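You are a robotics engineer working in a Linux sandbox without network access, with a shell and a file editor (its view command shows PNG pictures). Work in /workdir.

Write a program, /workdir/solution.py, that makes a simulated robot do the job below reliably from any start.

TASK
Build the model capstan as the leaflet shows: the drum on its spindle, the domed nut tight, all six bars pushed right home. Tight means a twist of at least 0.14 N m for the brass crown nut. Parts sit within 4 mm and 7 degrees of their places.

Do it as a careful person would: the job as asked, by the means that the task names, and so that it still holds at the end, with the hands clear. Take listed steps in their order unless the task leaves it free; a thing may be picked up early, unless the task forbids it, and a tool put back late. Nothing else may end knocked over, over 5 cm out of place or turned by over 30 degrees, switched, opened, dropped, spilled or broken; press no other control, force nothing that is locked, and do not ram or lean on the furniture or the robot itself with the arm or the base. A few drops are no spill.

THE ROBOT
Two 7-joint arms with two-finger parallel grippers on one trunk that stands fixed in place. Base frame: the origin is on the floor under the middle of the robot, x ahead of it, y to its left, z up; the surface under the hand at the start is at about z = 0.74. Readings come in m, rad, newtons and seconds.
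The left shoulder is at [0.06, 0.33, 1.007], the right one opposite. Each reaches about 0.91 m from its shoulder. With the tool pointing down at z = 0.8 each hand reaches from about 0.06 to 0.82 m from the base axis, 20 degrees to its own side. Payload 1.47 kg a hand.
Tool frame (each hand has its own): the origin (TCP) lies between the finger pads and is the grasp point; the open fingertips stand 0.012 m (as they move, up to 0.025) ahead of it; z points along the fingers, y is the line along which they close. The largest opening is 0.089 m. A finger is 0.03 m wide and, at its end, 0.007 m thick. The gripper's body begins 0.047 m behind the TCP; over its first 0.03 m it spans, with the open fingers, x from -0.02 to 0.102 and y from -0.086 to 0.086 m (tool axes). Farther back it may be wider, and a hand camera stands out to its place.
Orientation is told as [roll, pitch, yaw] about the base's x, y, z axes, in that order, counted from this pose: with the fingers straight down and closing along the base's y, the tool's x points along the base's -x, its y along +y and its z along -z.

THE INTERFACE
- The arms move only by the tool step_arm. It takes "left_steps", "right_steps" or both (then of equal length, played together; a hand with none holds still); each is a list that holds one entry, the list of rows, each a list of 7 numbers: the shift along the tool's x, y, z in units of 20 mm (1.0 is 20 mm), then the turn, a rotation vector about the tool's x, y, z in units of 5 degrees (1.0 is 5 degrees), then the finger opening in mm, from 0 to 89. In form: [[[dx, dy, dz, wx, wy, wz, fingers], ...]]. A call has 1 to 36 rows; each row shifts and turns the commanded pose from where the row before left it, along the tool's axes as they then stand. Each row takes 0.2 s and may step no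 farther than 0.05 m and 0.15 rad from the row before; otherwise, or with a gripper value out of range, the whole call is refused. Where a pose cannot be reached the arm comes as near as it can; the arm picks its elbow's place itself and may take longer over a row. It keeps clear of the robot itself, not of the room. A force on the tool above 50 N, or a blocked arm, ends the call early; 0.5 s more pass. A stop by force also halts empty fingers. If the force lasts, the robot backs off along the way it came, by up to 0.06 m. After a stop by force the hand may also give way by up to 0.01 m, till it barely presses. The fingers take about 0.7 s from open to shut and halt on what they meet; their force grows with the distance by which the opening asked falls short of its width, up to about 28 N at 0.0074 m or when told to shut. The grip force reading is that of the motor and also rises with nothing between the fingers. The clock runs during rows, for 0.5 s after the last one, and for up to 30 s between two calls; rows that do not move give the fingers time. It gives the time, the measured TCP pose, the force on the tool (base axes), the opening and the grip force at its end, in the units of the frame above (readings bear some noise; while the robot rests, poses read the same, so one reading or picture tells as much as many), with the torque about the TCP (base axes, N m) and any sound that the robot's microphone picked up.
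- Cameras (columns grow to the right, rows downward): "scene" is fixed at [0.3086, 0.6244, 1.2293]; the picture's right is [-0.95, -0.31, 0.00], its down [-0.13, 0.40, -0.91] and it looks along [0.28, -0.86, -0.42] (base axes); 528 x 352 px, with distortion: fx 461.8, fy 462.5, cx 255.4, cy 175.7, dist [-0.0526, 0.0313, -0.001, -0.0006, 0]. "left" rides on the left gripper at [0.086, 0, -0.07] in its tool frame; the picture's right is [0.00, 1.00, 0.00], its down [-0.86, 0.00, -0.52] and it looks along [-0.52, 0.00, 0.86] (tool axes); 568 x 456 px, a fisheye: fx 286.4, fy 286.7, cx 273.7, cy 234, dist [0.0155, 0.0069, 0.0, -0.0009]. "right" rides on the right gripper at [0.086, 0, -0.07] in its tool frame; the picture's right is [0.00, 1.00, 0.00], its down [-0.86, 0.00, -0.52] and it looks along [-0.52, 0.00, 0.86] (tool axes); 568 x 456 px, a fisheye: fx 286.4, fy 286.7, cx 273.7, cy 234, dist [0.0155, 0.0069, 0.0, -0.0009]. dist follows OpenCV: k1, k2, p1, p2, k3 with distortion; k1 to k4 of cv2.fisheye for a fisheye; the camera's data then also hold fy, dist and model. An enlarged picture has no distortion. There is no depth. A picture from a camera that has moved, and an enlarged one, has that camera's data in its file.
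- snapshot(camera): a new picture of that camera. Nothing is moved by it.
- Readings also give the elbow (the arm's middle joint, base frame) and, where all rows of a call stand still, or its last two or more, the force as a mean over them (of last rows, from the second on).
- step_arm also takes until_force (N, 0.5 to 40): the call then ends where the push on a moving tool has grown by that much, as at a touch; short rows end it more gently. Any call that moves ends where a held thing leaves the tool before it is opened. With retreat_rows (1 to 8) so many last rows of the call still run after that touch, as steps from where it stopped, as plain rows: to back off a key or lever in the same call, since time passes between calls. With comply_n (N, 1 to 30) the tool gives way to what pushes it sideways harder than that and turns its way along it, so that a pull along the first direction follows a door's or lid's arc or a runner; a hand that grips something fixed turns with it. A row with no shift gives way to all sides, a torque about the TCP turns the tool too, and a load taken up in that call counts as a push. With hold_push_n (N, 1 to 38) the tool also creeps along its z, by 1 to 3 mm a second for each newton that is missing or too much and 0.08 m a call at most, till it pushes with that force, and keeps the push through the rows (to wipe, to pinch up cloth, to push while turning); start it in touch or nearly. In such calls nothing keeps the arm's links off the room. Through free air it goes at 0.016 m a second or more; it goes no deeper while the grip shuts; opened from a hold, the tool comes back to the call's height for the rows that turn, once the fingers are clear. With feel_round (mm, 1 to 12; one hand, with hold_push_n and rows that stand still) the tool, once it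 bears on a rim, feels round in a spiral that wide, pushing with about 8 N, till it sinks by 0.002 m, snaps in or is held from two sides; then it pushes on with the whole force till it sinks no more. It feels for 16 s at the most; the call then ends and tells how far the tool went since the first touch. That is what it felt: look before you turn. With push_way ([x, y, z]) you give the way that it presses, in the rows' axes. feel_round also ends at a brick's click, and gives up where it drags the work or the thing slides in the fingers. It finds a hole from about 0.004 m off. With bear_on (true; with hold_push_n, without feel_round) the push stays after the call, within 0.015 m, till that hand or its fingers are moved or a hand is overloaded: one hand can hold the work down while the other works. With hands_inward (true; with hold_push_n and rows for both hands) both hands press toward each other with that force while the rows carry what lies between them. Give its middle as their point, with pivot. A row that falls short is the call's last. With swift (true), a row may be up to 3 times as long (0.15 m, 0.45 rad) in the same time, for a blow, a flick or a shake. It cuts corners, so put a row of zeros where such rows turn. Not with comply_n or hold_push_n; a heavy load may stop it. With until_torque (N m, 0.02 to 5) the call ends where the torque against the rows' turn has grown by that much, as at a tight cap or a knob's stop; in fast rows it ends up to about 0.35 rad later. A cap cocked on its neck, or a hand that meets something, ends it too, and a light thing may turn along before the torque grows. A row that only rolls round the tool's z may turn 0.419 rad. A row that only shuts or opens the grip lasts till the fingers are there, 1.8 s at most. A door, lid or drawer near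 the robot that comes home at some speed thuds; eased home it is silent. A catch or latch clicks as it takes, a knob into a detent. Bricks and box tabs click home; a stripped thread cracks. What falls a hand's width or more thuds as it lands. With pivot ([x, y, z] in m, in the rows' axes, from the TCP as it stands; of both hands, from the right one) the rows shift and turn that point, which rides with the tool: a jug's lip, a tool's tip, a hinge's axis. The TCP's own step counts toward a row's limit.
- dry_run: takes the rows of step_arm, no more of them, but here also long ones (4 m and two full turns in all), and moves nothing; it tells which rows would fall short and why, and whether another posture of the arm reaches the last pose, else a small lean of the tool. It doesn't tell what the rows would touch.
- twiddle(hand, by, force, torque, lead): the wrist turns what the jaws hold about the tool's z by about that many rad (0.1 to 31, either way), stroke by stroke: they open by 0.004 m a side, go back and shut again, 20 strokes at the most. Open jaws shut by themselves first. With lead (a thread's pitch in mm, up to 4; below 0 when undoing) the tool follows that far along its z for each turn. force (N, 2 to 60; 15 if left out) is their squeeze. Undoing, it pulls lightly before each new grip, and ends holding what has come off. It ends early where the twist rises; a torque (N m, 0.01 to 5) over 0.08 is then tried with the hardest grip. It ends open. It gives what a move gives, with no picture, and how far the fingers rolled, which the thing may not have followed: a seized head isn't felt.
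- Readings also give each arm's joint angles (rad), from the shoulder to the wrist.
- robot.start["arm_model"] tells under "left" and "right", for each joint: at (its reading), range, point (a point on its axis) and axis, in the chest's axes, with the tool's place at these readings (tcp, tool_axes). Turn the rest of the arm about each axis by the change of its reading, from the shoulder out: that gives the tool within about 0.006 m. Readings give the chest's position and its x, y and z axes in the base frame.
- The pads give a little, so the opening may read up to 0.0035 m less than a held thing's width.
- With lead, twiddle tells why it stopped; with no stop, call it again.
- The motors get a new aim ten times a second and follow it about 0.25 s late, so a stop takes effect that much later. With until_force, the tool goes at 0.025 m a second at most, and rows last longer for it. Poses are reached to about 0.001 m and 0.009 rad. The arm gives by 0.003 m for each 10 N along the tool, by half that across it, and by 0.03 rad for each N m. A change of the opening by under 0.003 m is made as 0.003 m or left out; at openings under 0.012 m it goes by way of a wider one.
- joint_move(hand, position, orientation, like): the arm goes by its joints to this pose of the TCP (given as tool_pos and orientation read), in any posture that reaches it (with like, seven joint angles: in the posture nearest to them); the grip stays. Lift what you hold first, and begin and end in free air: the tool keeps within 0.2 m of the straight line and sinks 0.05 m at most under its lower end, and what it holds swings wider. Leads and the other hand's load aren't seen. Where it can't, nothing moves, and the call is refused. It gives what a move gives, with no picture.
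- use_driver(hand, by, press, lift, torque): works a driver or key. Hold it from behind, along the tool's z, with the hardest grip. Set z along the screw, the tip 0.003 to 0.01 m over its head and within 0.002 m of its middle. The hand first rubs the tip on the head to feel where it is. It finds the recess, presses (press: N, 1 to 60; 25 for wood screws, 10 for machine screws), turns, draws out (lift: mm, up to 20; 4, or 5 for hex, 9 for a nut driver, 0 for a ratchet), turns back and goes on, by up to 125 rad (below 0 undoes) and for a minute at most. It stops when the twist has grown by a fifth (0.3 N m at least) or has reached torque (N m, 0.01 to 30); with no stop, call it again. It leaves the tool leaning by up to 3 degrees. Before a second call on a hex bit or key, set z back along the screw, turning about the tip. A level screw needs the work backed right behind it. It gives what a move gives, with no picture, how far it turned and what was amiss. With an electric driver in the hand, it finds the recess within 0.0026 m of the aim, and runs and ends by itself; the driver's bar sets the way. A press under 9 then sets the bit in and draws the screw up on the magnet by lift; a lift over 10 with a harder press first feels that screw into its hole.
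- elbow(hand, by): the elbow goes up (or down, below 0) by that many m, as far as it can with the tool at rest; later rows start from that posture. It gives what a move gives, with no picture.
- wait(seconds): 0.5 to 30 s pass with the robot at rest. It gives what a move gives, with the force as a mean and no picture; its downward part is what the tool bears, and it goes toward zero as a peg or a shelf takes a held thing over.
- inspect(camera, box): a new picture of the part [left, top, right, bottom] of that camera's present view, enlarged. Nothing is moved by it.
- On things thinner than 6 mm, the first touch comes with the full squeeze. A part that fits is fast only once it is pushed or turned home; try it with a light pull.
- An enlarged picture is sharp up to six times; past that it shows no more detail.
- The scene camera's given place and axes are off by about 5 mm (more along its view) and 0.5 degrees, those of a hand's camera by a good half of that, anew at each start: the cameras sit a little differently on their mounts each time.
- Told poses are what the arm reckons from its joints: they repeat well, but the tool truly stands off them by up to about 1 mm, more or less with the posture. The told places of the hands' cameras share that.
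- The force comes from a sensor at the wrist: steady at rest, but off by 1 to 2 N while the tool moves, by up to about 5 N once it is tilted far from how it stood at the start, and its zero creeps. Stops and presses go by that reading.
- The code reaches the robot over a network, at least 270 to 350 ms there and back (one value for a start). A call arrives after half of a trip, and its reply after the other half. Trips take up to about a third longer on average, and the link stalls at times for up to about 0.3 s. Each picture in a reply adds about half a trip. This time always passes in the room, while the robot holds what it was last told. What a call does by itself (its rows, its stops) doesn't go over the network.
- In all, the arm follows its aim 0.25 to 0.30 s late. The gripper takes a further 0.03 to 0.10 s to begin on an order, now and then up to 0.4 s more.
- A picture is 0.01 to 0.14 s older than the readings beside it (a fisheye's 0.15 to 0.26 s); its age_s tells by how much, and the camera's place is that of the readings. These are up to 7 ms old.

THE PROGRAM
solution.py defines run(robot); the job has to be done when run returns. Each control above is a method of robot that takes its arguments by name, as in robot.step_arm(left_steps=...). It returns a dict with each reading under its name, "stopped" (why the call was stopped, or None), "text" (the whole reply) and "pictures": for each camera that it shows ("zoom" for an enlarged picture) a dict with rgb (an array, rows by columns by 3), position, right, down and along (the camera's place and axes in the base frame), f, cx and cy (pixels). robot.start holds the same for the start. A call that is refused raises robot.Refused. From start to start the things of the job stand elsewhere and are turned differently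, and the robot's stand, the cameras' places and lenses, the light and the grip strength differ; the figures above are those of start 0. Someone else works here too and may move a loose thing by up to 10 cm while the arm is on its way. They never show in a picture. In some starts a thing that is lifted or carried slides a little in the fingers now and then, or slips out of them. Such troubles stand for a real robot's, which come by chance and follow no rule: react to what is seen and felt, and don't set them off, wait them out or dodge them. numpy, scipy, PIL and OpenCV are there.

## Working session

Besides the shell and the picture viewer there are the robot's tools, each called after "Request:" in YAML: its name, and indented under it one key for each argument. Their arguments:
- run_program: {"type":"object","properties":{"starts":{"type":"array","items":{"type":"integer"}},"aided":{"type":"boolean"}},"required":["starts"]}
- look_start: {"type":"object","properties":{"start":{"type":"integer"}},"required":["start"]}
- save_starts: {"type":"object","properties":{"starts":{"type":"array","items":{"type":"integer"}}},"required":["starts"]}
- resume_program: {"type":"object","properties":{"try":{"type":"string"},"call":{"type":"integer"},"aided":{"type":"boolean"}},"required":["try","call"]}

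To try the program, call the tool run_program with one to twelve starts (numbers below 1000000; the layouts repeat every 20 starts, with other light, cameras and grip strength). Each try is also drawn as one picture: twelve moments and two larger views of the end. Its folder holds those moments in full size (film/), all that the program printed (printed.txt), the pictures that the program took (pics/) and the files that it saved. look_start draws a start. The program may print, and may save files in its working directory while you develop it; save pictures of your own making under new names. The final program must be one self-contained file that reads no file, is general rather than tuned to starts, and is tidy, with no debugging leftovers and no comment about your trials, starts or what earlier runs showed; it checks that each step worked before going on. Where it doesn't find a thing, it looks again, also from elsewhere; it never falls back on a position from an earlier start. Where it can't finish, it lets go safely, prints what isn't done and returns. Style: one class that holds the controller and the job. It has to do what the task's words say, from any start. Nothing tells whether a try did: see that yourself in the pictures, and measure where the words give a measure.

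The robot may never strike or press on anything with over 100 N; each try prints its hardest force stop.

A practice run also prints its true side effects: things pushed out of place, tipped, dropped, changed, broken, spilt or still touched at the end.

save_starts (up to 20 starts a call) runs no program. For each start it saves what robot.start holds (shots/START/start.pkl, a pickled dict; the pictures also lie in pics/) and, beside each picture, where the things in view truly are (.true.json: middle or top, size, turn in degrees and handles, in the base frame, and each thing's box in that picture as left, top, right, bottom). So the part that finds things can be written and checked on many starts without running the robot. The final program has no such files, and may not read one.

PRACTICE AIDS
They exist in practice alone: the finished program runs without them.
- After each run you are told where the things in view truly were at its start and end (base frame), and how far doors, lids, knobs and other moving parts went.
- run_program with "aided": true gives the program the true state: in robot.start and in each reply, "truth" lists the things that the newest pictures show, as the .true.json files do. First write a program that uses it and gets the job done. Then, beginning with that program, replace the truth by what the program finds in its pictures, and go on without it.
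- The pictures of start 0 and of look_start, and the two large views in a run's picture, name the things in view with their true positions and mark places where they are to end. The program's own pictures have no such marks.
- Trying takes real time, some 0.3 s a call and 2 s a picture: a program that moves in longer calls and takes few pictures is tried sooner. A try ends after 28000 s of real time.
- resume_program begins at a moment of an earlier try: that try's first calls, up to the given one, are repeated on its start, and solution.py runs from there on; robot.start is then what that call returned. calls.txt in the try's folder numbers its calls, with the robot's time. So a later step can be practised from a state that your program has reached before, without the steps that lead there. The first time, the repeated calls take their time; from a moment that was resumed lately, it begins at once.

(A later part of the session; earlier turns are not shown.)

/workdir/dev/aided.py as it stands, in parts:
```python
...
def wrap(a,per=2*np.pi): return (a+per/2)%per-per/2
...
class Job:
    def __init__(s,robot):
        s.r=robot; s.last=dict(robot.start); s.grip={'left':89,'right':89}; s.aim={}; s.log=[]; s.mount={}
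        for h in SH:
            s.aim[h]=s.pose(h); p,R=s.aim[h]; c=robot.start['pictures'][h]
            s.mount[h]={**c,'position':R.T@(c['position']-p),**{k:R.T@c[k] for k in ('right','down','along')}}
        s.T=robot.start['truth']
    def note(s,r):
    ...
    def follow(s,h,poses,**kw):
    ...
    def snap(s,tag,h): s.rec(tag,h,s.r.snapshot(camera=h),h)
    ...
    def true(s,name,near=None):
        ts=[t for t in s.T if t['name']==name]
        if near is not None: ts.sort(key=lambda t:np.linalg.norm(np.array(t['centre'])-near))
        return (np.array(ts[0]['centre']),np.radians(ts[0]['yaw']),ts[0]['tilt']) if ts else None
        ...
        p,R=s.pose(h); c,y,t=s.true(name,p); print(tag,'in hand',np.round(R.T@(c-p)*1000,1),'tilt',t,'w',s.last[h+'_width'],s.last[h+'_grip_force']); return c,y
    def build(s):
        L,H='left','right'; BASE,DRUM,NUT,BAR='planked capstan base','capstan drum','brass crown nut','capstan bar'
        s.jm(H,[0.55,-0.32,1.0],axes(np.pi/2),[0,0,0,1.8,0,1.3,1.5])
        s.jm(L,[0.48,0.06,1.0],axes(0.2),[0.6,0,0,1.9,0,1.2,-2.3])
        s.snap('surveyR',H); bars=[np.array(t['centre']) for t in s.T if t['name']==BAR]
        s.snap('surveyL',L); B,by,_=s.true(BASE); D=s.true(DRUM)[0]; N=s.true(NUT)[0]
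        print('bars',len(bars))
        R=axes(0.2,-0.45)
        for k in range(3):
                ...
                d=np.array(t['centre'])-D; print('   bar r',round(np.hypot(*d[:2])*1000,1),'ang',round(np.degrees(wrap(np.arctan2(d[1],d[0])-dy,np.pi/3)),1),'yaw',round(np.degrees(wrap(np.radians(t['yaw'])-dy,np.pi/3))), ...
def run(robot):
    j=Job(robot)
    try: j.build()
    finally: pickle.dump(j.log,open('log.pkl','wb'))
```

View /workdir/dev/a.png

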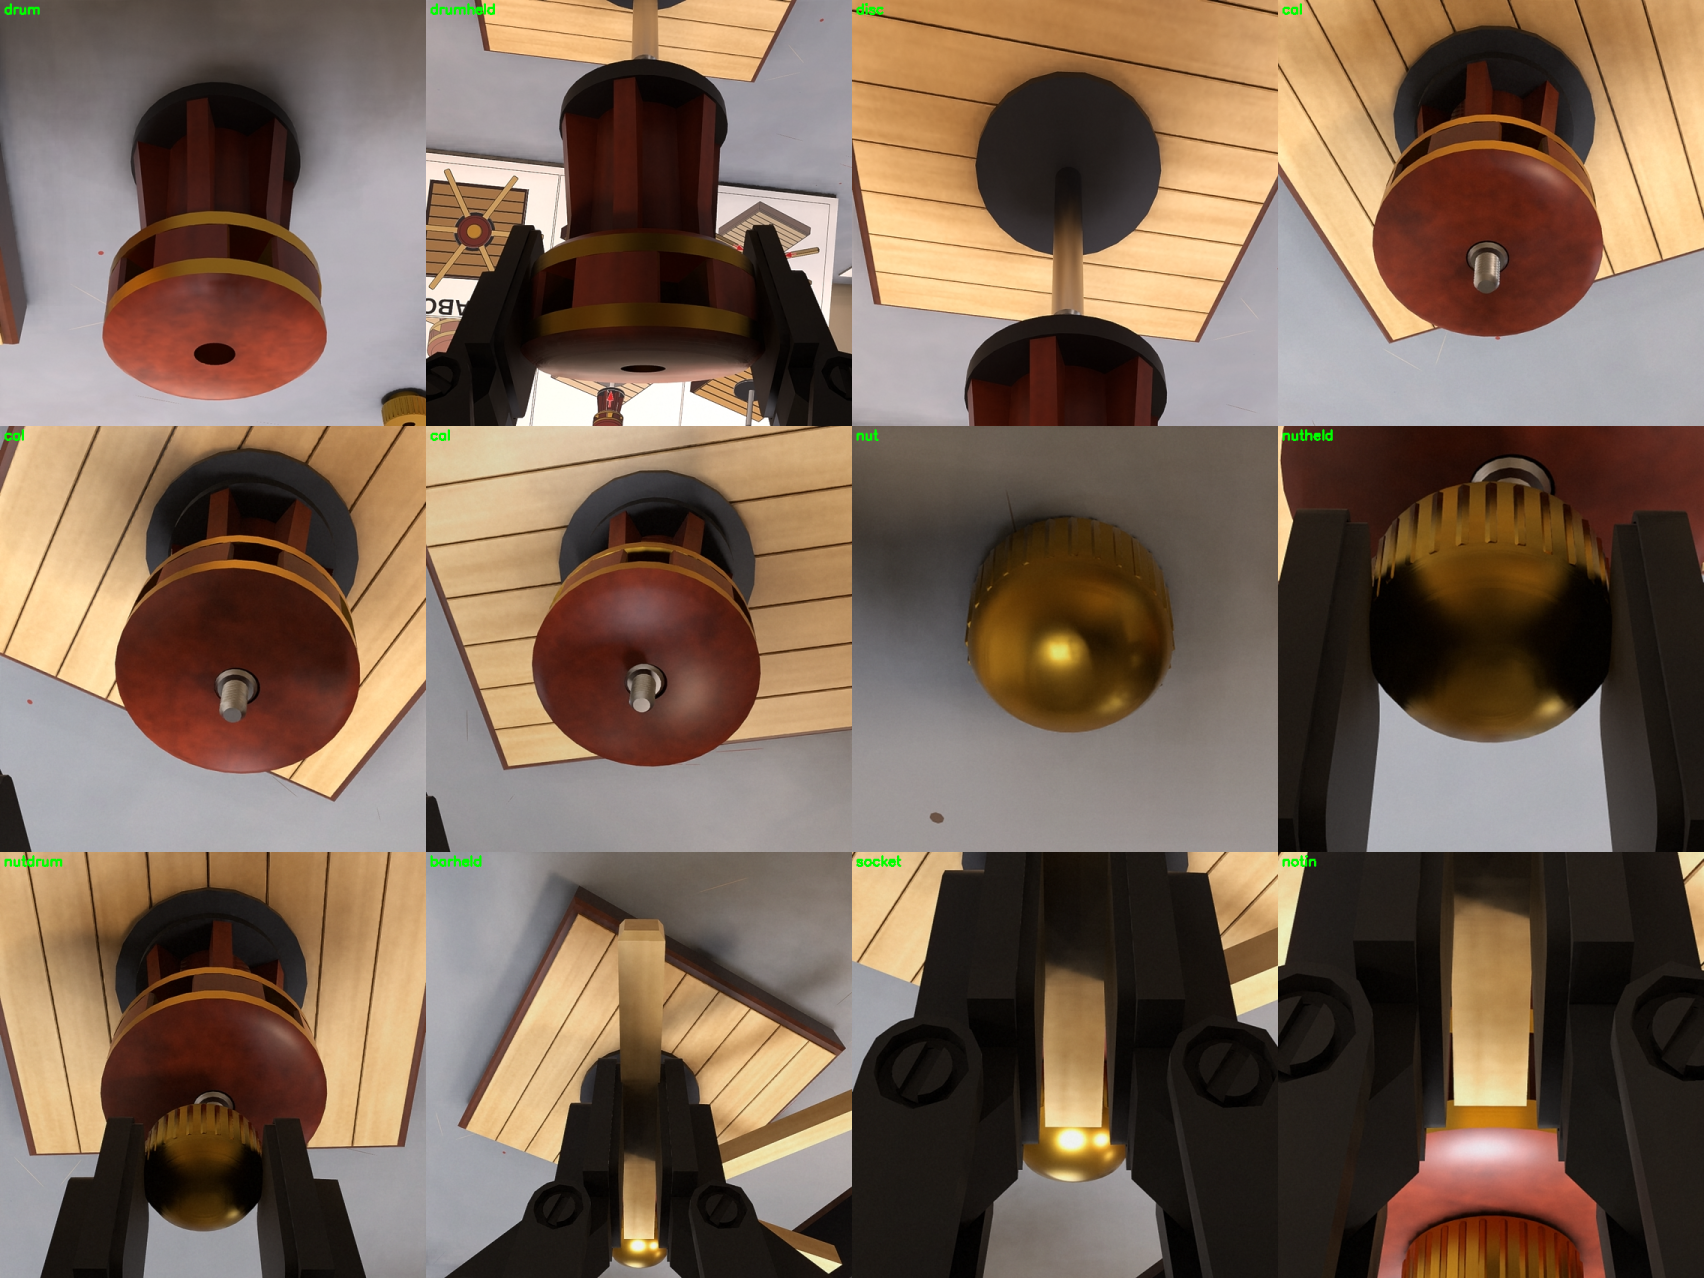

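```bash
cd /workdir; awk '$2>330 && $2<352' runs/011_start16/calls.txt | tr '\n' ';'; python3 - <<'E'
s=open('dev/aided.py').read()
s=s[:s.index('    def build(s):')]
s=s.replace("c=robot.start['pictures'][h]","c=robot.snapshot(camera=h)['pictures'][h]").replace("s.last=dict(robot.start)","s.last=dict(robot.wait(seconds=0.5))").replace("s.T=robot.start['truth']","")
open('dev/aidedlib.py','w').write(s)
s+='''
def run(robot):
    s=Job(robot); H='right'; s.grip[H]=0
    def show(tag):
        s.snap(tag,H); D,dy,t=s.true('capstan drum'); o=''
        for t in s.T:
            if t['name']=='capstan bar' and t['centre'][2]>0.8:
                d=np.array(t['centre'])-D; o+=' | r%.1f y%.0f'%(np.hypot(*d[:2])*1000,np.degrees(wrap(np.radians(t['yaw'])-dy,np.pi/3)))
        print(tag,round(np.degrees(dy)),D[2],s.last['right_force'],o); return D
    B=show('start'); p0,R0=s.aim[H]; a=0
    B=p0+R0@[-0.0665,0,0]
    def turn(to,step):
        nonlocal a
        n=int(abs(to-a)/step)+2; ang=a+(to-a)*(1-np.cos(np.pi*np.arange(1,n+1)/n))/2; a=to
        s.follow(H,[(B+Rot.from_rotvec([0,0,t]).apply(p0-B),Rot.from_rotvec([0,0,t]).as_matrix()@R0) for t in ang]); show('turn %.2f %.3f'%(to,step))
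    for step in (0.01,0.02,0.03,0.05):
        for k in range(2):
            turn(-1.0,step); turn(0,step)
'''
open('solution.py','w').write(s)
E
```

```text
90 330.9 s step_arm;91 331.3 s snapshot;92 331.8 s inspect;93 332.4 s inspect;94 334.5 s step_arm;95 339.0 s step_arm;96 344.9 s step_arm;97 347.2 s step_arm;98 349.0 s step_arm;99 350.6 s step_arm;100 351.0 s inspect;
```

```bash
cd /workdir; ls; ls dev runs; cat dev/aided.py
```

```text
dev
pics
runs
shots
solution.py
start0
dev:
a.png
aided.py
aidedlib.py
b.png
ld.py
lib.py
mont.py
summ.py
track.py

runs:
002_start1
003_start0
004_start0
005_start0
006_start0
007_start0
008_start0
009_start19
010_start19
011_start16
011_start19
011_start5
import numpy as np, cv2, pickle
from scipy.spatial.transform import Rotation as Rot
DOWN=np.diag([-1.,1.,-1.]); UP=np.array([0,0,1.])
SH={'left':np.array([0.06,0.33,1.007]),'right':np.array([0.06,-0.33,1.007])}
def axes(yaw,pitch=0.,roll=0.): return Rot.from_euler('xyz',[roll,pitch,yaw]).as_matrix()@DOWN
def heading(a): return np.array([np.cos(a),np.sin(a),0.])
def at(p,z): return np.array([p[0],p[1],z])
def wrap(a,per=2*np.pi): return (a+per/2)%per-per/2
def project(pic,P):
    P=np.atleast_2d(P)-pic['position']
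    x,y,z=P@pic['right'],P@pic['down'],P@pic['along']
    d=pic['dist']
    r=np.hypot(x,y); t=np.arctan2(r,z); s=t*(1+d[0]*t**2+d[1]*t**4+d[2]*t**6+d[3]*t**8)/np.maximum(r,1e-12)
    return np.c_[pic['cx']+pic['f']*x*s,pic['cy']+pic['fy']*y*s]
class Job:
    def __init__(s,robot):
        s.r=robot; s.last=dict(robot.start); s.grip={'left':89,'right':89}; s.aim={}; s.log=[]; s.mount={}
        for h in SH:
            s.aim[h]=s.pose(h); p,R=s.aim[h]; c=robot.start['pictures'][h]
            s.mount[h]={**c,'position':R.T@(c['position']-p),**{k:R.T@c[k] for k in ('right','down','along')}}
        s.T=robot.start['truth']
    def note(s,r):
        s.last.update(r)
        if r.get('stopped') and 'as much as was asked' not in r['stopped']: print('   STOP',r['clock'],r['stopped'])
        for l in r['text'].split('\n'):
            if not l.startswith(('clock','left_','right_','chest','stopped')) and 'joints allow' not in l: print('   >',r.get('clock'),l)
        return r
    def pose(s,h):
        o=s.last[h+'_orientation']; return np.array(s.last[h+'_tool_pos']),axes(o[2],o[1],o[0])
    def follow(s,h,poses,**kw):
        for i in range(0,len(poses),36):
            p,R=s.aim[h]; rows=[]
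            for q,Q in poses[i:i+36]:
                rows.append([*map(float,R.T@(q-p)/0.02),*map(float,np.degrees(Rot.from_matrix(R.T@Q).as_rotvec())/5),float(s.grip[h])]); p,R=q,Q
            r=s.note(s.r.step_arm(**{h+'_steps':[rows]},**kw))
            if r['stopped'] or 'out of reach' in r['text']:
                s.aim[h]=s.pose(h); return r
            s.aim[h]=(p,R)
        return r
    def line(s,a,b,step=0.025,turn=0.09,ease=True):
        rv=Rot.from_matrix(a[1].T@b[1]).as_rotvec()
        n=max(1,int(np.ceil(max(np.linalg.norm(b[0]-a[0])/step,np.linalg.norm(rv)/turn))))
        t=np.arange(1,n+1)/n
        if ease: t=(1-np.cos(np.pi*t))/2
        return [(a[0]+k*(b[0]-a[0]),a[1]@Rot.from_rotvec(k*rv).as_matrix()) for k in t]
    def go(s,h,*way,R=None,grip=None,step=0.025,rest=1,ease=True,**kw):
        if grip is not None: s.grip[h]=grip
        a=s.aim[h]; poses=[]
        for w in way:
            b=w if isinstance(w,tuple) else (np.array(w,float),a[1] if R is None else R)
            poses+=s.line(a,b,step,ease=ease); a=b
        return s.follow(h,poses+[a]*rest,**kw)
    def touch(s,h,p,f=3,step=0.002):
        r=s.go(h,p,step=step,rest=0,ease=False,until_force=f); return bool(r['stopped'])
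    def fingers(s,h,g):
        s.go(h,grip=g,rest=3); return s.last[h+'_width']
    def jm(s,h,p,R,like):
        s.note(s.r.joint_move(hand=h,position=[*map(float,p)],orientation=[*map(float,Rot.from_matrix(R@DOWN).as_euler('xyz'))],like=like)); s.aim[h]=s.pose(h)
    def rec(s,tag,h,r,cam):
        pic=dict(r['pictures'][cam]); pic['rgb']=cv2.imencode('.png',pic['rgb'])[1]
        s.T=r['truth']; s.log.append(dict(tag=tag,hand=h,pic=pic,pose=s.pose(h),width=s.last[h+'_width'],truth=r['truth'],clock=s.last['clock']))
    def snap(s,tag,h): s.rec(tag,h,s.r.snapshot(camera=h),h)
    def zoom(s,tag,h,pts,m=0.0):
        p,R=s.pose(h); pts=np.array([q+m*np.array(d) for q in pts for d in [(1,0,0),(-1,0,0),(0,1,0),(0,-1,0),(0,0,0)]])
        uv=project(s.mount[h],(pts-p)@R); lo,hi=uv.min(0),uv.max(0); c=(lo+hi)/2; half=max(47,(hi-lo).max()/2+4)
        box=[int(max(0,c[0]-half)),int(max(0,c[1]-half)),int(min(568,c[0]+half)),int(min(456,c[1]+half))]
        s.rec(tag,h,s.r.inspect(camera=h,box=box),'zoom')
    def true(s,name,near=None):
        ts=[t for t in s.T if t['name']==name]
        if near is not None: ts.sort(key=lambda t:np.linalg.norm(np.array(t['centre'])-near))
        return (np.array(ts[0]['centre']),np.radians(ts[0]['yaw']),ts[0]['tilt']) if ts else None
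    def inhand(s,tag,h,name):
        p,R=s.pose(h); c,y,t=s.true(name,p); print(tag,'in hand',np.round(R.T@(c-p)*1000,1),'tilt',t,'w',s.last[h+'_width'],s.last[h+'_grip_force']); return c,y
    def build(s):
        L,H='left','right'; BASE,DRUM,NUT,BAR='planked capstan base','capstan drum','brass crown nut','capstan bar'
        s.jm(H,[0.55,-0.32,1.0],axes(np.pi/2),[0,0,0,1.8,0,1.3,1.5])
        s.jm(L,[0.48,0.06,1.0],axes(0.2),[0.6,0,0,1.9,0,1.2,-2.3])
        s.snap('surveyR',H); bars=[np.array(t['centre']) for t in s.T if t['name']==BAR]
        s.snap('surveyL',L); B,by,_=s.true(BASE); D=s.true(DRUM)[0]; N=s.true(NUT)[0]
        print('bars',len(bars))
        R=axes(0.2,-0.45)
        for k in range(3):
            s.go(L,at(D,0.875)-0.02*heading(0.2),R=R); s.snap('drumW',L); D2=s.true(DRUM)[0]
            if np.linalg.norm(D2-D)<0.004: break
            print('MOVED drum',D,D2); D=D2
        s.zoom('drum',L,[at(D,0.74),at(D,0.816)],0.036)
        s.go(L,at(D,0.806),step=0.012); s.fingers(L,0)
        s.go(L,at(D,0.937),step=0.015); s.go(L,at(B,0.937),step=0.015)
        s.snap('drumheldW',L); c,_=s.inhand('drum',L,DRUM); B2=s.true(BASE)[0]
        if np.linalg.norm(B2-B)>0.003: print('MOVED base',B,B2); B=B2
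        s.zoom('drumheld',L,[c+0.038*UP,c-0.038*UP],0.034); s.zoom('disc',L,[at(B,0.769),at(B,0.856)],0.04)
        p=s.pose(L)[0]+at(B-c,0); s.go(L,p); s.touch(L,p-(c[2]-0.807+0.008)*UP,5,0.004); print('seated at',s.pose(L)[0][2]-p[2]+c[2])
        for k in range(3):
            if s.pose(L)[0][2]-p[2]+c[2]<0.811: break
            print('before feel',s.pose(L)[0],s.last['left_force'])
            r=s.follow(L,[s.aim[L]]*5,hold_push_n=6,feel_round=3,push_way=[*map(float,R.T@-UP)]); s.aim[L]=s.pose(L); print('felt',s.pose(L)[0],s.last['left_force'],r['stopped'])
            s.touch(L,at(s.aim[L][0],p[2]-(c[2]-0.807+0.008)),5,0.004); print('seated at',s.pose(L)[0][2]-p[2]+c[2],s.last['left_force'])
        else: return
        d=B[:2]-SH[H][:2]; over=np.linalg.norm(d)-0.703
        if over>0: s.go(L,s.aim[L][0]-over*at(d/np.linalg.norm(d),0),step=0.004); print('dragged',over,s.last['left_force'])
        s.fingers(L,89); s.go(L,s.aim[L][0]+[-0.02,0,0.08]); s.snap('afterdrum',L); B=s.true(BASE)[0]; N=(s.true(NUT) or [N])[0]
        s.go(L,[0.36,0.27,1.0],R=axes(0.2))
        phi=np.arctan2(B[1]+0.33,B[0]-0.06)
        s.go(H,at(B-0.05*heading(phi),0.96),R=axes(phi+0.5))
        for k,a in enumerate((0.5,1.4,2.3)):
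            s.go(H,at(B-0.015*heading(phi),0.905),R=axes(phi+a)); s.zoom('cal',H,[at(B,0.765),at(B,0.856)],0.04)
        R=axes(np.pi/2); s.go(H,at(B-0.04*heading(phi),0.92),R=R)
        for k in range(3):
            s.go(H,at(N,0.92),at(N,0.815),R=R,grip=50); s.snap('nutW',H); N2=s.true(NUT)[0]
            if np.linalg.norm(N2-N)<0.004: break
            print('MOVED nut',N,N2); N=N2
        s.zoom('nut',H,[at(N,0.74),at(N,0.757)],0.018)
        s.go(H,at(N,0.7675),step=0.01); s.fingers(H,0); s.zoom('nutgrip',H,[at(N,0.74),at(N,0.757)],0.018)
        s.go(H,at(N,0.892),step=0.015); s.go(H,at(B,0.892),step=0.015)
        s.snap('nutheldW',H); c,_=s.inhand('nut',H,NUT); B2=s.true(BASE)[0]
        if np.linalg.norm(B2-B)>0.003: print('MOVED base',B,B2); B=B2
        s.zoom('nutheld',H,[c+0.009*UP,c-0.009*UP],0.018); s.zoom('nutdrum',H,[at(B,0.765),at(B,0.856)],0.04)
        p=s.pose(H)[0]+at(B-c,0); s.go(H,p); s.touch(H,p-(c[2]-0.855)*UP,3); print('nut seated at',s.pose(H)[0][2]-p[2]+c[2])
        if s.pose(H)[0][2]-p[2]+c[2]>0.862:
            r=s.follow(H,[s.aim[H]]*5,hold_push_n=6,feel_round=3); s.aim[H]=s.pose(H); print('felt',s.pose(H)[0],s.last['right_force'],r['stopped'],s.pose(H)[0][2]-p[2]+c[2])
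        for k in range(5):
            r=s.note(s.r.twiddle(hand=H,by=20,lead=1.0,torque=0.22)); print('tw',s.pose(H)[0],r['stopped'])
            if r['stopped']: break
        s.aim[H]=s.pose(H); s.grip[H]=45
        s.go(H,at(s.aim[H][0],0.91)); o=s.last['right_orientation'][2]; print('yaw',o,s.last['right_joint angles'])
        psi=phi+np.radians(80)
        s.go(H,at(B-0.066*heading(psi),0.90),R=axes(psi)); s.zoom('nutdone',H,[at(B,0.765),at(B,0.865)],0.04); print('nut',s.true(NUT),'base',s.true(BASE))
        dy=s.true(DRUM)[1]; bars.sort(key=lambda c:c[0])
        for i,C in enumerate(bars):
            R=axes(np.pi/2)
            for k in range(3):
                s.go(H,at(C,0.87),R=R,grip=50) if i==0 or k else None
                if i==0 or k: s.snap('barW',H); C2,y,_=s.true(BAR,C)
                else: C2=C
                y=np.pi/2+wrap(y-np.pi/2,np.pi); far=max(0,np.linalg.norm(C2[:2]-SH[H][:2])-0.70)
                R=axes(y,0,0)
                if far>0: R=Rot.from_rotvec(heading(y)*-far/0.24).as_matrix()@R
                s.go(H,at(C2,0.87),at(C2,0.82),R=R,grip=50); s.zoom('bar',H,[C2+0.06*heading(y),C2-0.06*heading(y)],0.01); C,y,_=s.true(BAR,C2)
                if np.linalg.norm(C2-C)<0.004: break
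                print('MOVED bar',C2,C)
            y=np.pi/2+wrap(y-np.pi/2,np.pi); R=axes(y)
            if far>0: R=Rot.from_rotvec(heading(y)*-far/0.24).as_matrix()@R
            s.go(H,C-0.05*R[:,2],R=R,grip=26); s.go(H,C-0.015*R[:,2],step=0.008); s.fingers(H,0)
            a=phi+np.radians(51)+wrap(dy-phi-np.radians(51),np.pi/3) if i==0 else phi+np.radians(80)+wrap(dy-phi-np.radians(80),np.pi/3)
            u=heading(a); R=axes(a)
            s.go(H,at(C,0.885),(at(B-0.085*u,0.885),R),step=0.018)
            s.snap('barheldW',H); c,y=s.inhand('bar%d'%i,H,BAR); B2=s.true(BASE)[0]
            if np.linalg.norm(B2-B)>0.004: print('MOVED base',B,B2)
            B=B2; dy=s.true(DRUM)[1]
            s.zoom('barheld',H,[c+0.058*u,c-0.058*u],0.008); s.zoom('socket',H,[at(B,0.80),at(B,0.863)],0.034)
            off=R.T@(s.pose(H)[0]-c); a+=wrap(dy-a,np.pi/3); u=heading(a); R=axes(a)
            pos=lambda r,a: at(B-r*heading(a),0.8327)+axes(a)@off
            s.go(H,pos(0.092,a)+0.03*UP,pos(0.092,a),R=R,step=0.012)
            if i<2: s.zoom('mouth',H,[at(B-0.035*u,0.833)],0.02)
            s.touch(H,pos(0.062,a),3.5); r_=(B-s.pose(H)[0]+R@off)@u; print('  home at',round(r_*1000,1),s.last['right_force'])
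            if r_>0.069: print('NOT IN'); s.zoom('notin',H,[at(B-0.035*u,0.833)],0.02); return
            end=phi+np.radians(20) if i<5 else phi+np.radians(50)+wrap(by-phi-np.radians(50),np.pi/3)
            n=int(abs(a-end)/0.05)+2; ang=list(a+(end-0.04-a)*(1-np.cos(np.pi*np.arange(1,n+1)/n))/2)+[end-0.02,end]
            s.follow(H,[(pos(0.067,t),axes(t)) for t in ang]); print('  turned',s.last['right_force'],s.last['right_ft_torque'])
            s.touch(H,pos(0.062,end),3.5,0.001); print('  home at',round((B-s.pose(H)[0]+axes(end)@off)@heading(end)*1000,1))
            s.fingers(H,26); s.go(H,at(s.aim[H][0],0.90)); s.zoom('released',H,[at(B,0.765),at(B,0.865)],0.04)
            B=s.true(BASE)[0]; dy=s.true(DRUM)[1]; y=np.pi/2
        s.go(H,at(B-0.03*heading(phi),1.0),R=axes(phi+0.6),grip=89); s.snap('final',H); s.zoom('finalZ',H,[at(B,0.83)],0.135)
        B,by,_=s.true(BASE); D,dy,_=s.true(DRUM); print('base',B,np.degrees(by),'drum',D,np.degrees(dy),'nut',s.true(NUT))
        for t in s.T:
            if t['name']==BAR:
                d=np.array(t['centre'])-D; print('   bar r',round(np.hypot(*d[:2])*1000,1),'ang',round(np.degrees(wrap(np.arctan2(d[1],d[0])-dy,np.pi/3)),1),'yaw',round(np.degrees(wrap(np.radians(t['yaw'])-dy,np.pi/3))),'z',t['centre'][2],'tilt',t['tilt'])
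def run(robot):
    j=Job(robot)
    try: j.build()
    finally: pickle.dump(j.log,open('log.pkl','wb'))
```

```bash
cd /workdir; cat solution.py | tail -70; cat dev/lib.py dev/ld.py dev/mont.py dev/track.py
```

```text
    def note(s,r):
        s.last.update(r)
        if r.get('stopped') and 'as much as was asked' not in r['stopped']: print('   STOP',r['clock'],r['stopped'])
        for l in r['text'].split('\n'):
            if not l.startswith(('clock','left_','right_','chest','stopped')) and 'joints allow' not in l: print('   >',r.get('clock'),l)
        return r
    def pose(s,h):
        o=s.last[h+'_orientation']; return np.array(s.last[h+'_tool_pos']),axes(o[2],o[1],o[0])
    def follow(s,h,poses,**kw):
        for i in range(0,len(poses),36):
            p,R=s.aim[h]; rows=[]
            for q,Q in poses[i:i+36]:
                rows.append([*map(float,R.T@(q-p)/0.02),*map(float,np.degrees(Rot.from_matrix(R.T@Q).as_rotvec())/5),float(s.grip[h])]); p,R=q,Q
            r=s.note(s.r.step_arm(**{h+'_steps':[rows]},**kw))
            if r['stopped'] or 'out of reach' in r['text']:
                s.aim[h]=s.pose(h); return r
            s.aim[h]=(p,R)
        return r
    def line(s,a,b,step=0.025,turn=0.09,ease=True):
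        rv=Rot.from_matrix(a[1].T@b[1]).as_rotvec()
        n=max(1,int(np.ceil(max(np.linalg.norm(b[0]-a[0])/step,np.linalg.norm(rv)/turn))))
        t=np.arange(1,n+1)/n
        if ease: t=(1-np.cos(np.pi*t))/2
        return [(a[0]+k*(b[0]-a[0]),a[1]@Rot.from_rotvec(k*rv).as_matrix()) for k in t]
    def go(s,h,*way,R=None,grip=None,step=0.025,rest=1,ease=True,**kw):
        if grip is not None: s.grip[h]=grip
        a=s.aim[h]; poses=[]
        for w in way:
            b=w if isinstance(w,tuple) else (np.array(w,float),a[1] if R is None else R)
            poses+=s.line(a,b,step,ease=ease); a=b
        return s.follow(h,poses+[a]*rest,**kw)
    def touch(s,h,p,f=3,step=0.002):
        r=s.go(h,p,step=step,rest=0,ease=False,until_force=f); return bool(r['stopped'])
    def fingers(s,h,g):
        s.go(h,grip=g,rest=3); return s.last[h+'_width']
    def jm(s,h,p,R,like):
        s.note(s.r.joint_move(hand=h,position=[*map(float,p)],orientation=[*map(float,Rot.from_matrix(R@DOWN).as_euler('xyz'))],like=like)); s.aim[h]=s.pose(h)
    def rec(s,tag,h,r,cam):
        pic=dict(r['pictures'][cam]); pic['rgb']=cv2.imencode('.png',pic['rgb'])[1]
        s.T=r['truth']; s.log.append(dict(tag=tag,hand=h,pic=pic,pose=s.pose(h),width=s.last[h+'_width'],truth=r['truth'],clock=s.last['clock']))
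    def snap(s,tag,h): s.rec(tag,h,s.r.snapshot(camera=h),h)
    def zoom(s,tag,h,pts,m=0.0):
        p,R=s.pose(h); pts=np.array([q+m*np.array(d) for q in pts for d in [(1,0,0),(-1,0,0),(0,1,0),(0,-1,0),(0,0,0)]])
        uv=project(s.mount[h],(pts-p)@R); lo,hi=uv.min(0),uv.max(0); c=(lo+hi)/2; half=max(47,(hi-lo).max()/2+4)
        box=[int(max(0,c[0]-half)),int(max(0,c[1]-half)),int(min(568,c[0]+half)),int(min(456,c[1]+half))]
        s.rec(tag,h,s.r.inspect(camera=h,box=box),'zoom')
    def true(s,name,near=None):
        ts=[t for t in s.T if t['name']==name]
        if near is not None: ts.sort(key=lambda t:np.linalg.norm(np.array(t['centre'])-near))
        return (np.array(ts[0]['centre']),np.radians(ts[0]['yaw']),ts[0]['tilt']) if ts else None
    def inhand(s,tag,h,name):
        p,R=s.pose(h); c,y,t=s.true(name,p); print(tag,'in hand',np.round(R.T@(c-p)*1000,1),'tilt',t,'w',s.last[h+'_width'],s.last[h+'_grip_force']); return c,y

def run(robot):
    s=Job(robot); H='right'; s.grip[H]=0
    def show(tag):
        s.snap(tag,H); D,dy,t=s.true('capstan drum'); o=''
        for t in s.T:
            if t['name']=='capstan bar' and t['centre'][2]>0.8:
                d=np.array(t['centre'])-D; o+=' | r%.1f y%.0f'%(np.hypot(*d[:2])*1000,np.degrees(wrap(np.radians(t['yaw'])-dy,np.pi/3)))
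        print(tag,round(np.degrees(dy)),D[2],s.last['right_force'],o); return D
    B=show('start'); p0,R0=s.aim[H]; a=0
    B=p0+R0@[-0.0665,0,0]
    def turn(to,step):
        nonlocal a
        n=int(abs(to-a)/step)+2; ang=a+(to-a)*(1-np.cos(np.pi*np.arange(1,n+1)/n))/2; a=to
        s.follow(H,[(B+Rot.from_rotvec([0,0,t]).apply(p0-B),Rot.from_rotvec([0,0,t]).as_matrix()@R0) for t in ang]); show('turn %.2f %.3f'%(to,step))
    for step in (0.01,0.02,0.03,0.05):
        for k in range(2):
            turn(-1.0,step); turn(0,step)
import numpy as np, cv2, pickle
from scipy.spatial.transform import Rotation as Rot
R0=np.diag([-1.,1.,-1.])
def rot(rpy): return Rot.from_euler('xyz',rpy).as_matrix()@R0
def rpy(R): return Rot.from_matrix(R@R0).as_euler('xyz')
def project(pic,P):
    P=np.atleast_2d(P)-pic['position']
    x,y,z=P@pic['right'],P@pic['down'],P@pic['along']
    f=pic['f']; fy=pic.get('fy',f); m=pic.get('model'); d=pic.get('dist')
    if m=='fisheye':
        r=np.hypot(x,y); t=np.arctan2(r,z); td=t*(1+d[0]*t**2+d[1]*t**4+d[2]*t**6+d[3]*t**8)
        s=td/np.maximum(r,1e-12); u,v=x*s,y*s
    else:
        u,v=x/z,y/z
        if m=='radial':
            r2=u*u+v*v; k=1+d[0]*r2+d[1]*r2**2+d[4]*r2**3
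            u,v=u*k+2*d[2]*u*v+d[3]*(r2+2*u*u), v*k+d[2]*(r2+2*v*v)+2*d[3]*u*v
    return np.c_[pic['cx']+f*u,pic['cy']+fy*v]
class Bot:
    def __init__(s,robot):
        s.r=robot; s.last=robot.start; s.grip={'left':89,'right':89}; s.truth={}
        s.note(robot.start); s.n=0
    def note(s,r):
        if 'left_tool_pos' in r or 'right_tool_pos' in r:
            s.last={**s.last,**r}
        return r
    def pose(s,h): return np.array(s.last[h+'_tool_pos']),rot(s.last[h+'_orientation'])
    def rows(s,p0,R0_,p,R,g,v=0.04,w=0.13):
        rv=Rot.from_matrix(R0_.T@R).as_rotvec()
        n=max(1,int(np.ceil(max(np.linalg.norm(p-p0)/v,np.linalg.norm(rv)/w))))
        out=[];Rc=R0_
        for i in range(n):
            d=Rc.T@(p-p0)/n
            out.append([*(d/0.02),*(np.degrees(rv/n)/5),g]); Rc=Rc@Rot.from_rotvec(rv/n).as_matrix()
        return [[float(x) for x in r] for r in out]
    def move(s,h,p,R=None,g=None,v=0.04,w=0.13,still=0,**kw):
        p0,Rc=s.pose(h)
        if R is None: R=Rc
        if g is not None: s.grip[h]=g
        rows=s.rows(p0,Rc,np.array(p,float),R,s.grip[h],v,w)+[[0,0,0,0,0,0,s.grip[h]]]*still
        for i in range(0,len(rows),36):
            r=s.note(s.r.step_arm(**{h+'_steps':[rows[i:i+36]]},**kw))
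            if r['stopped']: break
        return r
    def zoom(s,cam,pic,P,half,name=None):
        u,v=project(pic,P)[0]
        H,W=pic['rgb'].shape[:2]
        box=[int(max(0,u-half)),int(max(0,v-half)),int(min(W,u+half)),int(min(H,v+half))]
        r=s.r.inspect(camera=cam,box=box)
        return r['pictures']['zoom']
def things(r):
    out={}
    for e in r['truth']:
        for t in (e['things'] if 'things' in e else [e]): out[(t['name'],tuple(t['centre']))]=t
    return list(out.values())
def thing(r,name): return [t for t in things(r) if t['name']==name]
def brief(tag,r,h):
    print(tag,'|',r.get('clock'),(r['stopped'] or '')[:70],r[h+'_tool_pos'],r[h+'_orientation'],'F',r[h+'_force'],'T',r[h+'_ft_torque'],'w',r[h+'_width'],r[h+'_grip_force'])
    std=('clock','left_','right_','chest')
    for l in r['text'].split('\n'):
        if not l.startswith(std) and 'joints allow' not in l and not l.startswith('stopped in row'): print('     >',l)
def tr(r,names=('planked capstan base','capstan drum','brass crown nut')):
    for t in things(r):
        if t['name'] in names: print('     T',t['name'],t['centre'],t['yaw'],t['tilt'],t['foot_top_z'])
def trb(r):
    for t in things(r):
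        if t['name'] in ('planked capstan base','capstan drum','brass crown nut') or (t['name']=='capstan bar' and t['centre'][2]>0.76): print('     T',t['name'],t['centre'],t['yaw'],t['tilt'],t['foot_top_z'])
import json,cv2,numpy as np,sys,pickle
sys.path.insert(0,'/workdir/dev')
from lib import *
from mont import mont
def load(f):
    d=json.load(open(f.replace('.png','')+'.json'))
    for k in ('position','right','down','along','dist'):
        if k in d: d[k]=np.array(d[k])
    d['rgb']=cv2.imread(f.replace('.png','')+'.png')[...,::-1].copy()
    return d
def plane_view(pic,o,ex,ey,w,h,res):
    xs=np.arange(-w/2,w/2,res); ys=np.arange(-h/2,h/2,res)
    X,Y=np.meshgrid(xs,ys)
    P=np.array(o)+X[...,None]*np.array(ex)+Y[...,None]*np.array(ey)
    uv=project(pic,P.reshape(-1,3)).reshape(X.shape+(2,)).astype(np.float32)
    return cv2.remap(pic['rgb'],uv[...,0],uv[...,1],cv2.INTER_CUBIC)
def gamma(im,g=0.6): return (255*(im/255.)**g).astype(np.uint8)
import sys,cv2,numpy as np
def mont(files,out,cols=3,scale=1.0,labels=None):
    ims=[cv2.imread(f) if isinstance(f,str) else f for f in files]
    h=max(i.shape[0] for i in ims); w=max(i.shape[1] for i in ims)
    rows=(len(ims)+cols-1)//cols
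    M=np.zeros((rows*h,cols*w,3),np.uint8)
    for k,i in enumerate(ims):
        i=i.copy()
        if labels: cv2.putText(i,str(labels[k]),(5,18),0,0.6,(0,255,0),2)
        M[k//cols*h:k//cols*h+i.shape[0],k%cols*w:k%cols*w+i.shape[1]]=i
    if scale!=1: M=cv2.resize(M,None,fx=scale,fy=scale,interpolation=cv2.INTER_AREA if scale<1 else cv2.INTER_CUBIC)
    cv2.imwrite(out,M)
if __name__=='__main__':
    mont(sys.argv[4:],sys.argv[1],int(sys.argv[2]),float(sys.argv[3]),[f.split('/')[-1][:-4] for f in sys.argv[4:]])
import pickle,sys,numpy as np
def wrap(a,per): return (a+per/2)%per-per/2
log=pickle.load(open(sys.argv[1]+'/log.pkl','rb'))
tags=sys.argv[2:] or ['released','barheldW','final']
for e in log:
    if e['tag'] not in tags: continue
    D=[t for t in e['truth'] if t['name']=='capstan drum']
    if not D: continue
    D=D[0]; o=''
    for t in e['truth']:
        if t['name']=='capstan bar' and t['centre'][2]>0.8:
            d=np.array(t['centre'])-D['centre']; a=np.degrees(np.arctan2(d[1],d[0]))
            o+=f" | {round((a-D['yaw'])/60)%6}: r{np.hypot(*d[:2])*1000:.1f} a{wrap(a-D['yaw'],60):.1f} y{wrap(t['yaw']-D['yaw'],60):.0f} z{t['centre'][2]*1000:.0f}"
    print(e['tag'][:8],e['clock'],D['yaw'],D['tilt'],round(np.degrees(np.arctan2(-e['pose'][1][1,0],-e['pose'][1][0,0])),1),o)
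```

Request:
resume_program:
  try: "011_start16"
  call: 95
  aided: true

```text
start 16: the program ran to its end; ended at 546 s after 48 calls; force stops 0; side effects: cs bar2 is still touched; picture: runs/012_start16/film.png
truly, at the start (base frame, m): planked capstan base middle [0.636, -0.114, 0.798], turned -12.0 degrees; capstan drum middle [0.563, 0.105, 0.778], turned -126.0 degrees; capstan bar middle [0.354, -0.315, 0.757], turned -88.0 degrees; capstan bar middle [0.396, -0.315, 0.757], turned -93.0 degrees; capstan bar middle [0.438, -0.315, 0.757], turned -89.0 degrees; capstan bar middle [0.48, -0.315, 0.757], turned -87.0 degrees; capstan bar middle [0.522, -0.315, 0.757], turned -92.0 degrees; capstan bar middle [0.564, -0.314, 0.757], turned -90.0 degrees; brass crown nut middle [0.414, 0.048, 0.748], turned -123.0 degrees; bar rest middle [0.459, -0.315, 0.746], turned -90.0 degrees; safety goggles middle [0.15, -0.75, 0.987], turned -180.0 degrees; orange funnel middle [0.508, 0.21, 0.761], turned -90.0 degrees; brass thumb nut middle [0.573, 0.21, 0.748], turned 90.0 degrees; brass thumb nut middle [0.635, 0.21, 0.748], turned 90.0 degrees; towing winch middle [0.441, 0.285, 0.753], turned -96.0 degrees; ballast bar middle [0.503, 0.285, 0.748], turned -93.0 degrees
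truly, at the end (base frame, m): planked capstan base middle [0.636, -0.115, 0.798], turned -12.0 degrees; capstan drum middle [0.635, -0.114, 0.807], turned 158.0 degrees; capstan bar middle [0.574, -0.09, 0.83], turned 159.0 degrees; capstan bar middle [0.583, -0.158, 0.83], turned -139.0 degrees; capstan bar middle [0.648, -0.183, 0.832], turned -78.0 degrees; capstan bar middle [0.48, -0.315, 0.757], turned -87.0 degrees; capstan bar middle [0.522, -0.315, 0.757], turned -92.0 degrees; capstan bar middle [0.564, -0.314, 0.757], turned -90.0 degrees; brass crown nut middle [0.636, -0.115, 0.854], turned -120.0 degrees; capstan leaflet middle [0.875, -0.152, 0.873], turned -93.0 degrees; bar rest middle [0.459, -0.315, 0.746], turned -90.0 degrees; towing winch middle [0.441, 0.285, 0.753], turned -96.0 degrees; orange funnel middle [0.508, 0.21, 0.761], turned -90.0 degrees; ballast bar middle [0.503, 0.285, 0.748], turned -93.0 degrees; ballast bar middle [0.553, 0.285, 0.748], turned -87.0 degrees; brass thumb nut middle [0.573, 0.21, 0.748], turned 90.0 degrees
start 162 0.807 [0.4, 0.1, -0.4]  | r66.1 y0 | r66.6 y-1 | r66.3 y-0
turn -1.00 0.010 105 0.807 [0.2, 0.6, 0.1]  | r65.8 y3 | r65.7 y2 | r65.8 y-0
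turn 0.00 0.010 160 0.807 [0.0, 0.8, 0.1]  | r65.9 y-3 | r66.1 y-1 | r66.3 y2
turn -1.00 0.010 106 0.807 [0.4, 0.6, -0.2]  | r66.1 y3 | r66.5 y3 | r67.2 y-1
turn 0.00 0.010 159 0.807 [0.5, 0.7, -0.4]  | r66.9 y-1 | r67.5 y2 | r66.1 y3
turn -1.00 0.020 107 0.807 [0.2, 0.3, -0.1]  | r66.4 y2 | r66.3 y2 | r67.9 y-2
turn 0.00 0.020 159 0.807 [0.5, 0.5, -0.3]  | r65.9 y-1 | r66.7 y2 | r67.3 y3
turn -1.00 0.020 108 0.807 [0.0, 0.2, 0.0]  | r65.8 y3 | r66.9 y3 | r69.3 y-3
turn 0.00 0.020 157 0.807 [0.9, 0.8, 0.1]  | r66.3 y0 | r66.8 y3 | r69.2 y5
turn -1.00 0.030 108 0.807 [0.3, 0.4, 0.0]  | r66.1 y3 | r67.9 y3 | r70.0 y-3
turn 0.00 0.030 158 0.807 [0.5, 0.4, 0.3]  | r66.3 y0 | r66.8 y2 | r69.2 y4
turn -1.00 0.030 109 0.807 [0.2, 0.4, -0.1]  | r67.1 y2 | r66.9 y3 | r69.3 y-4
turn 0.00 0.030 157 0.807 [0.7, 0.6, 0.1]  | r66.3 y0 | r66.8 y3 | r69.2 y5
turn -1.00 0.050 108 0.807 [-0.2, 0.5, 0.0]  | r66.5 y3 | r67.9 y4 | r70.0 y-3
turn 0.00 0.050 158 0.807 [0.6, 0.4, -0.1]  | r65.6 y0 | r68.1 y2 | r71.2 y4
turn -1.00 0.050 109 0.807 [-0.3, 1.0, -0.3]  | r66.5 y2 | r67.9 y3 | r70.0 y-4
turn 0.00 0.050 158 0.807 [0.3, 0.3, 0.3]  | r65.6 y1 | r68.1 y3 | r70.2 y4
```

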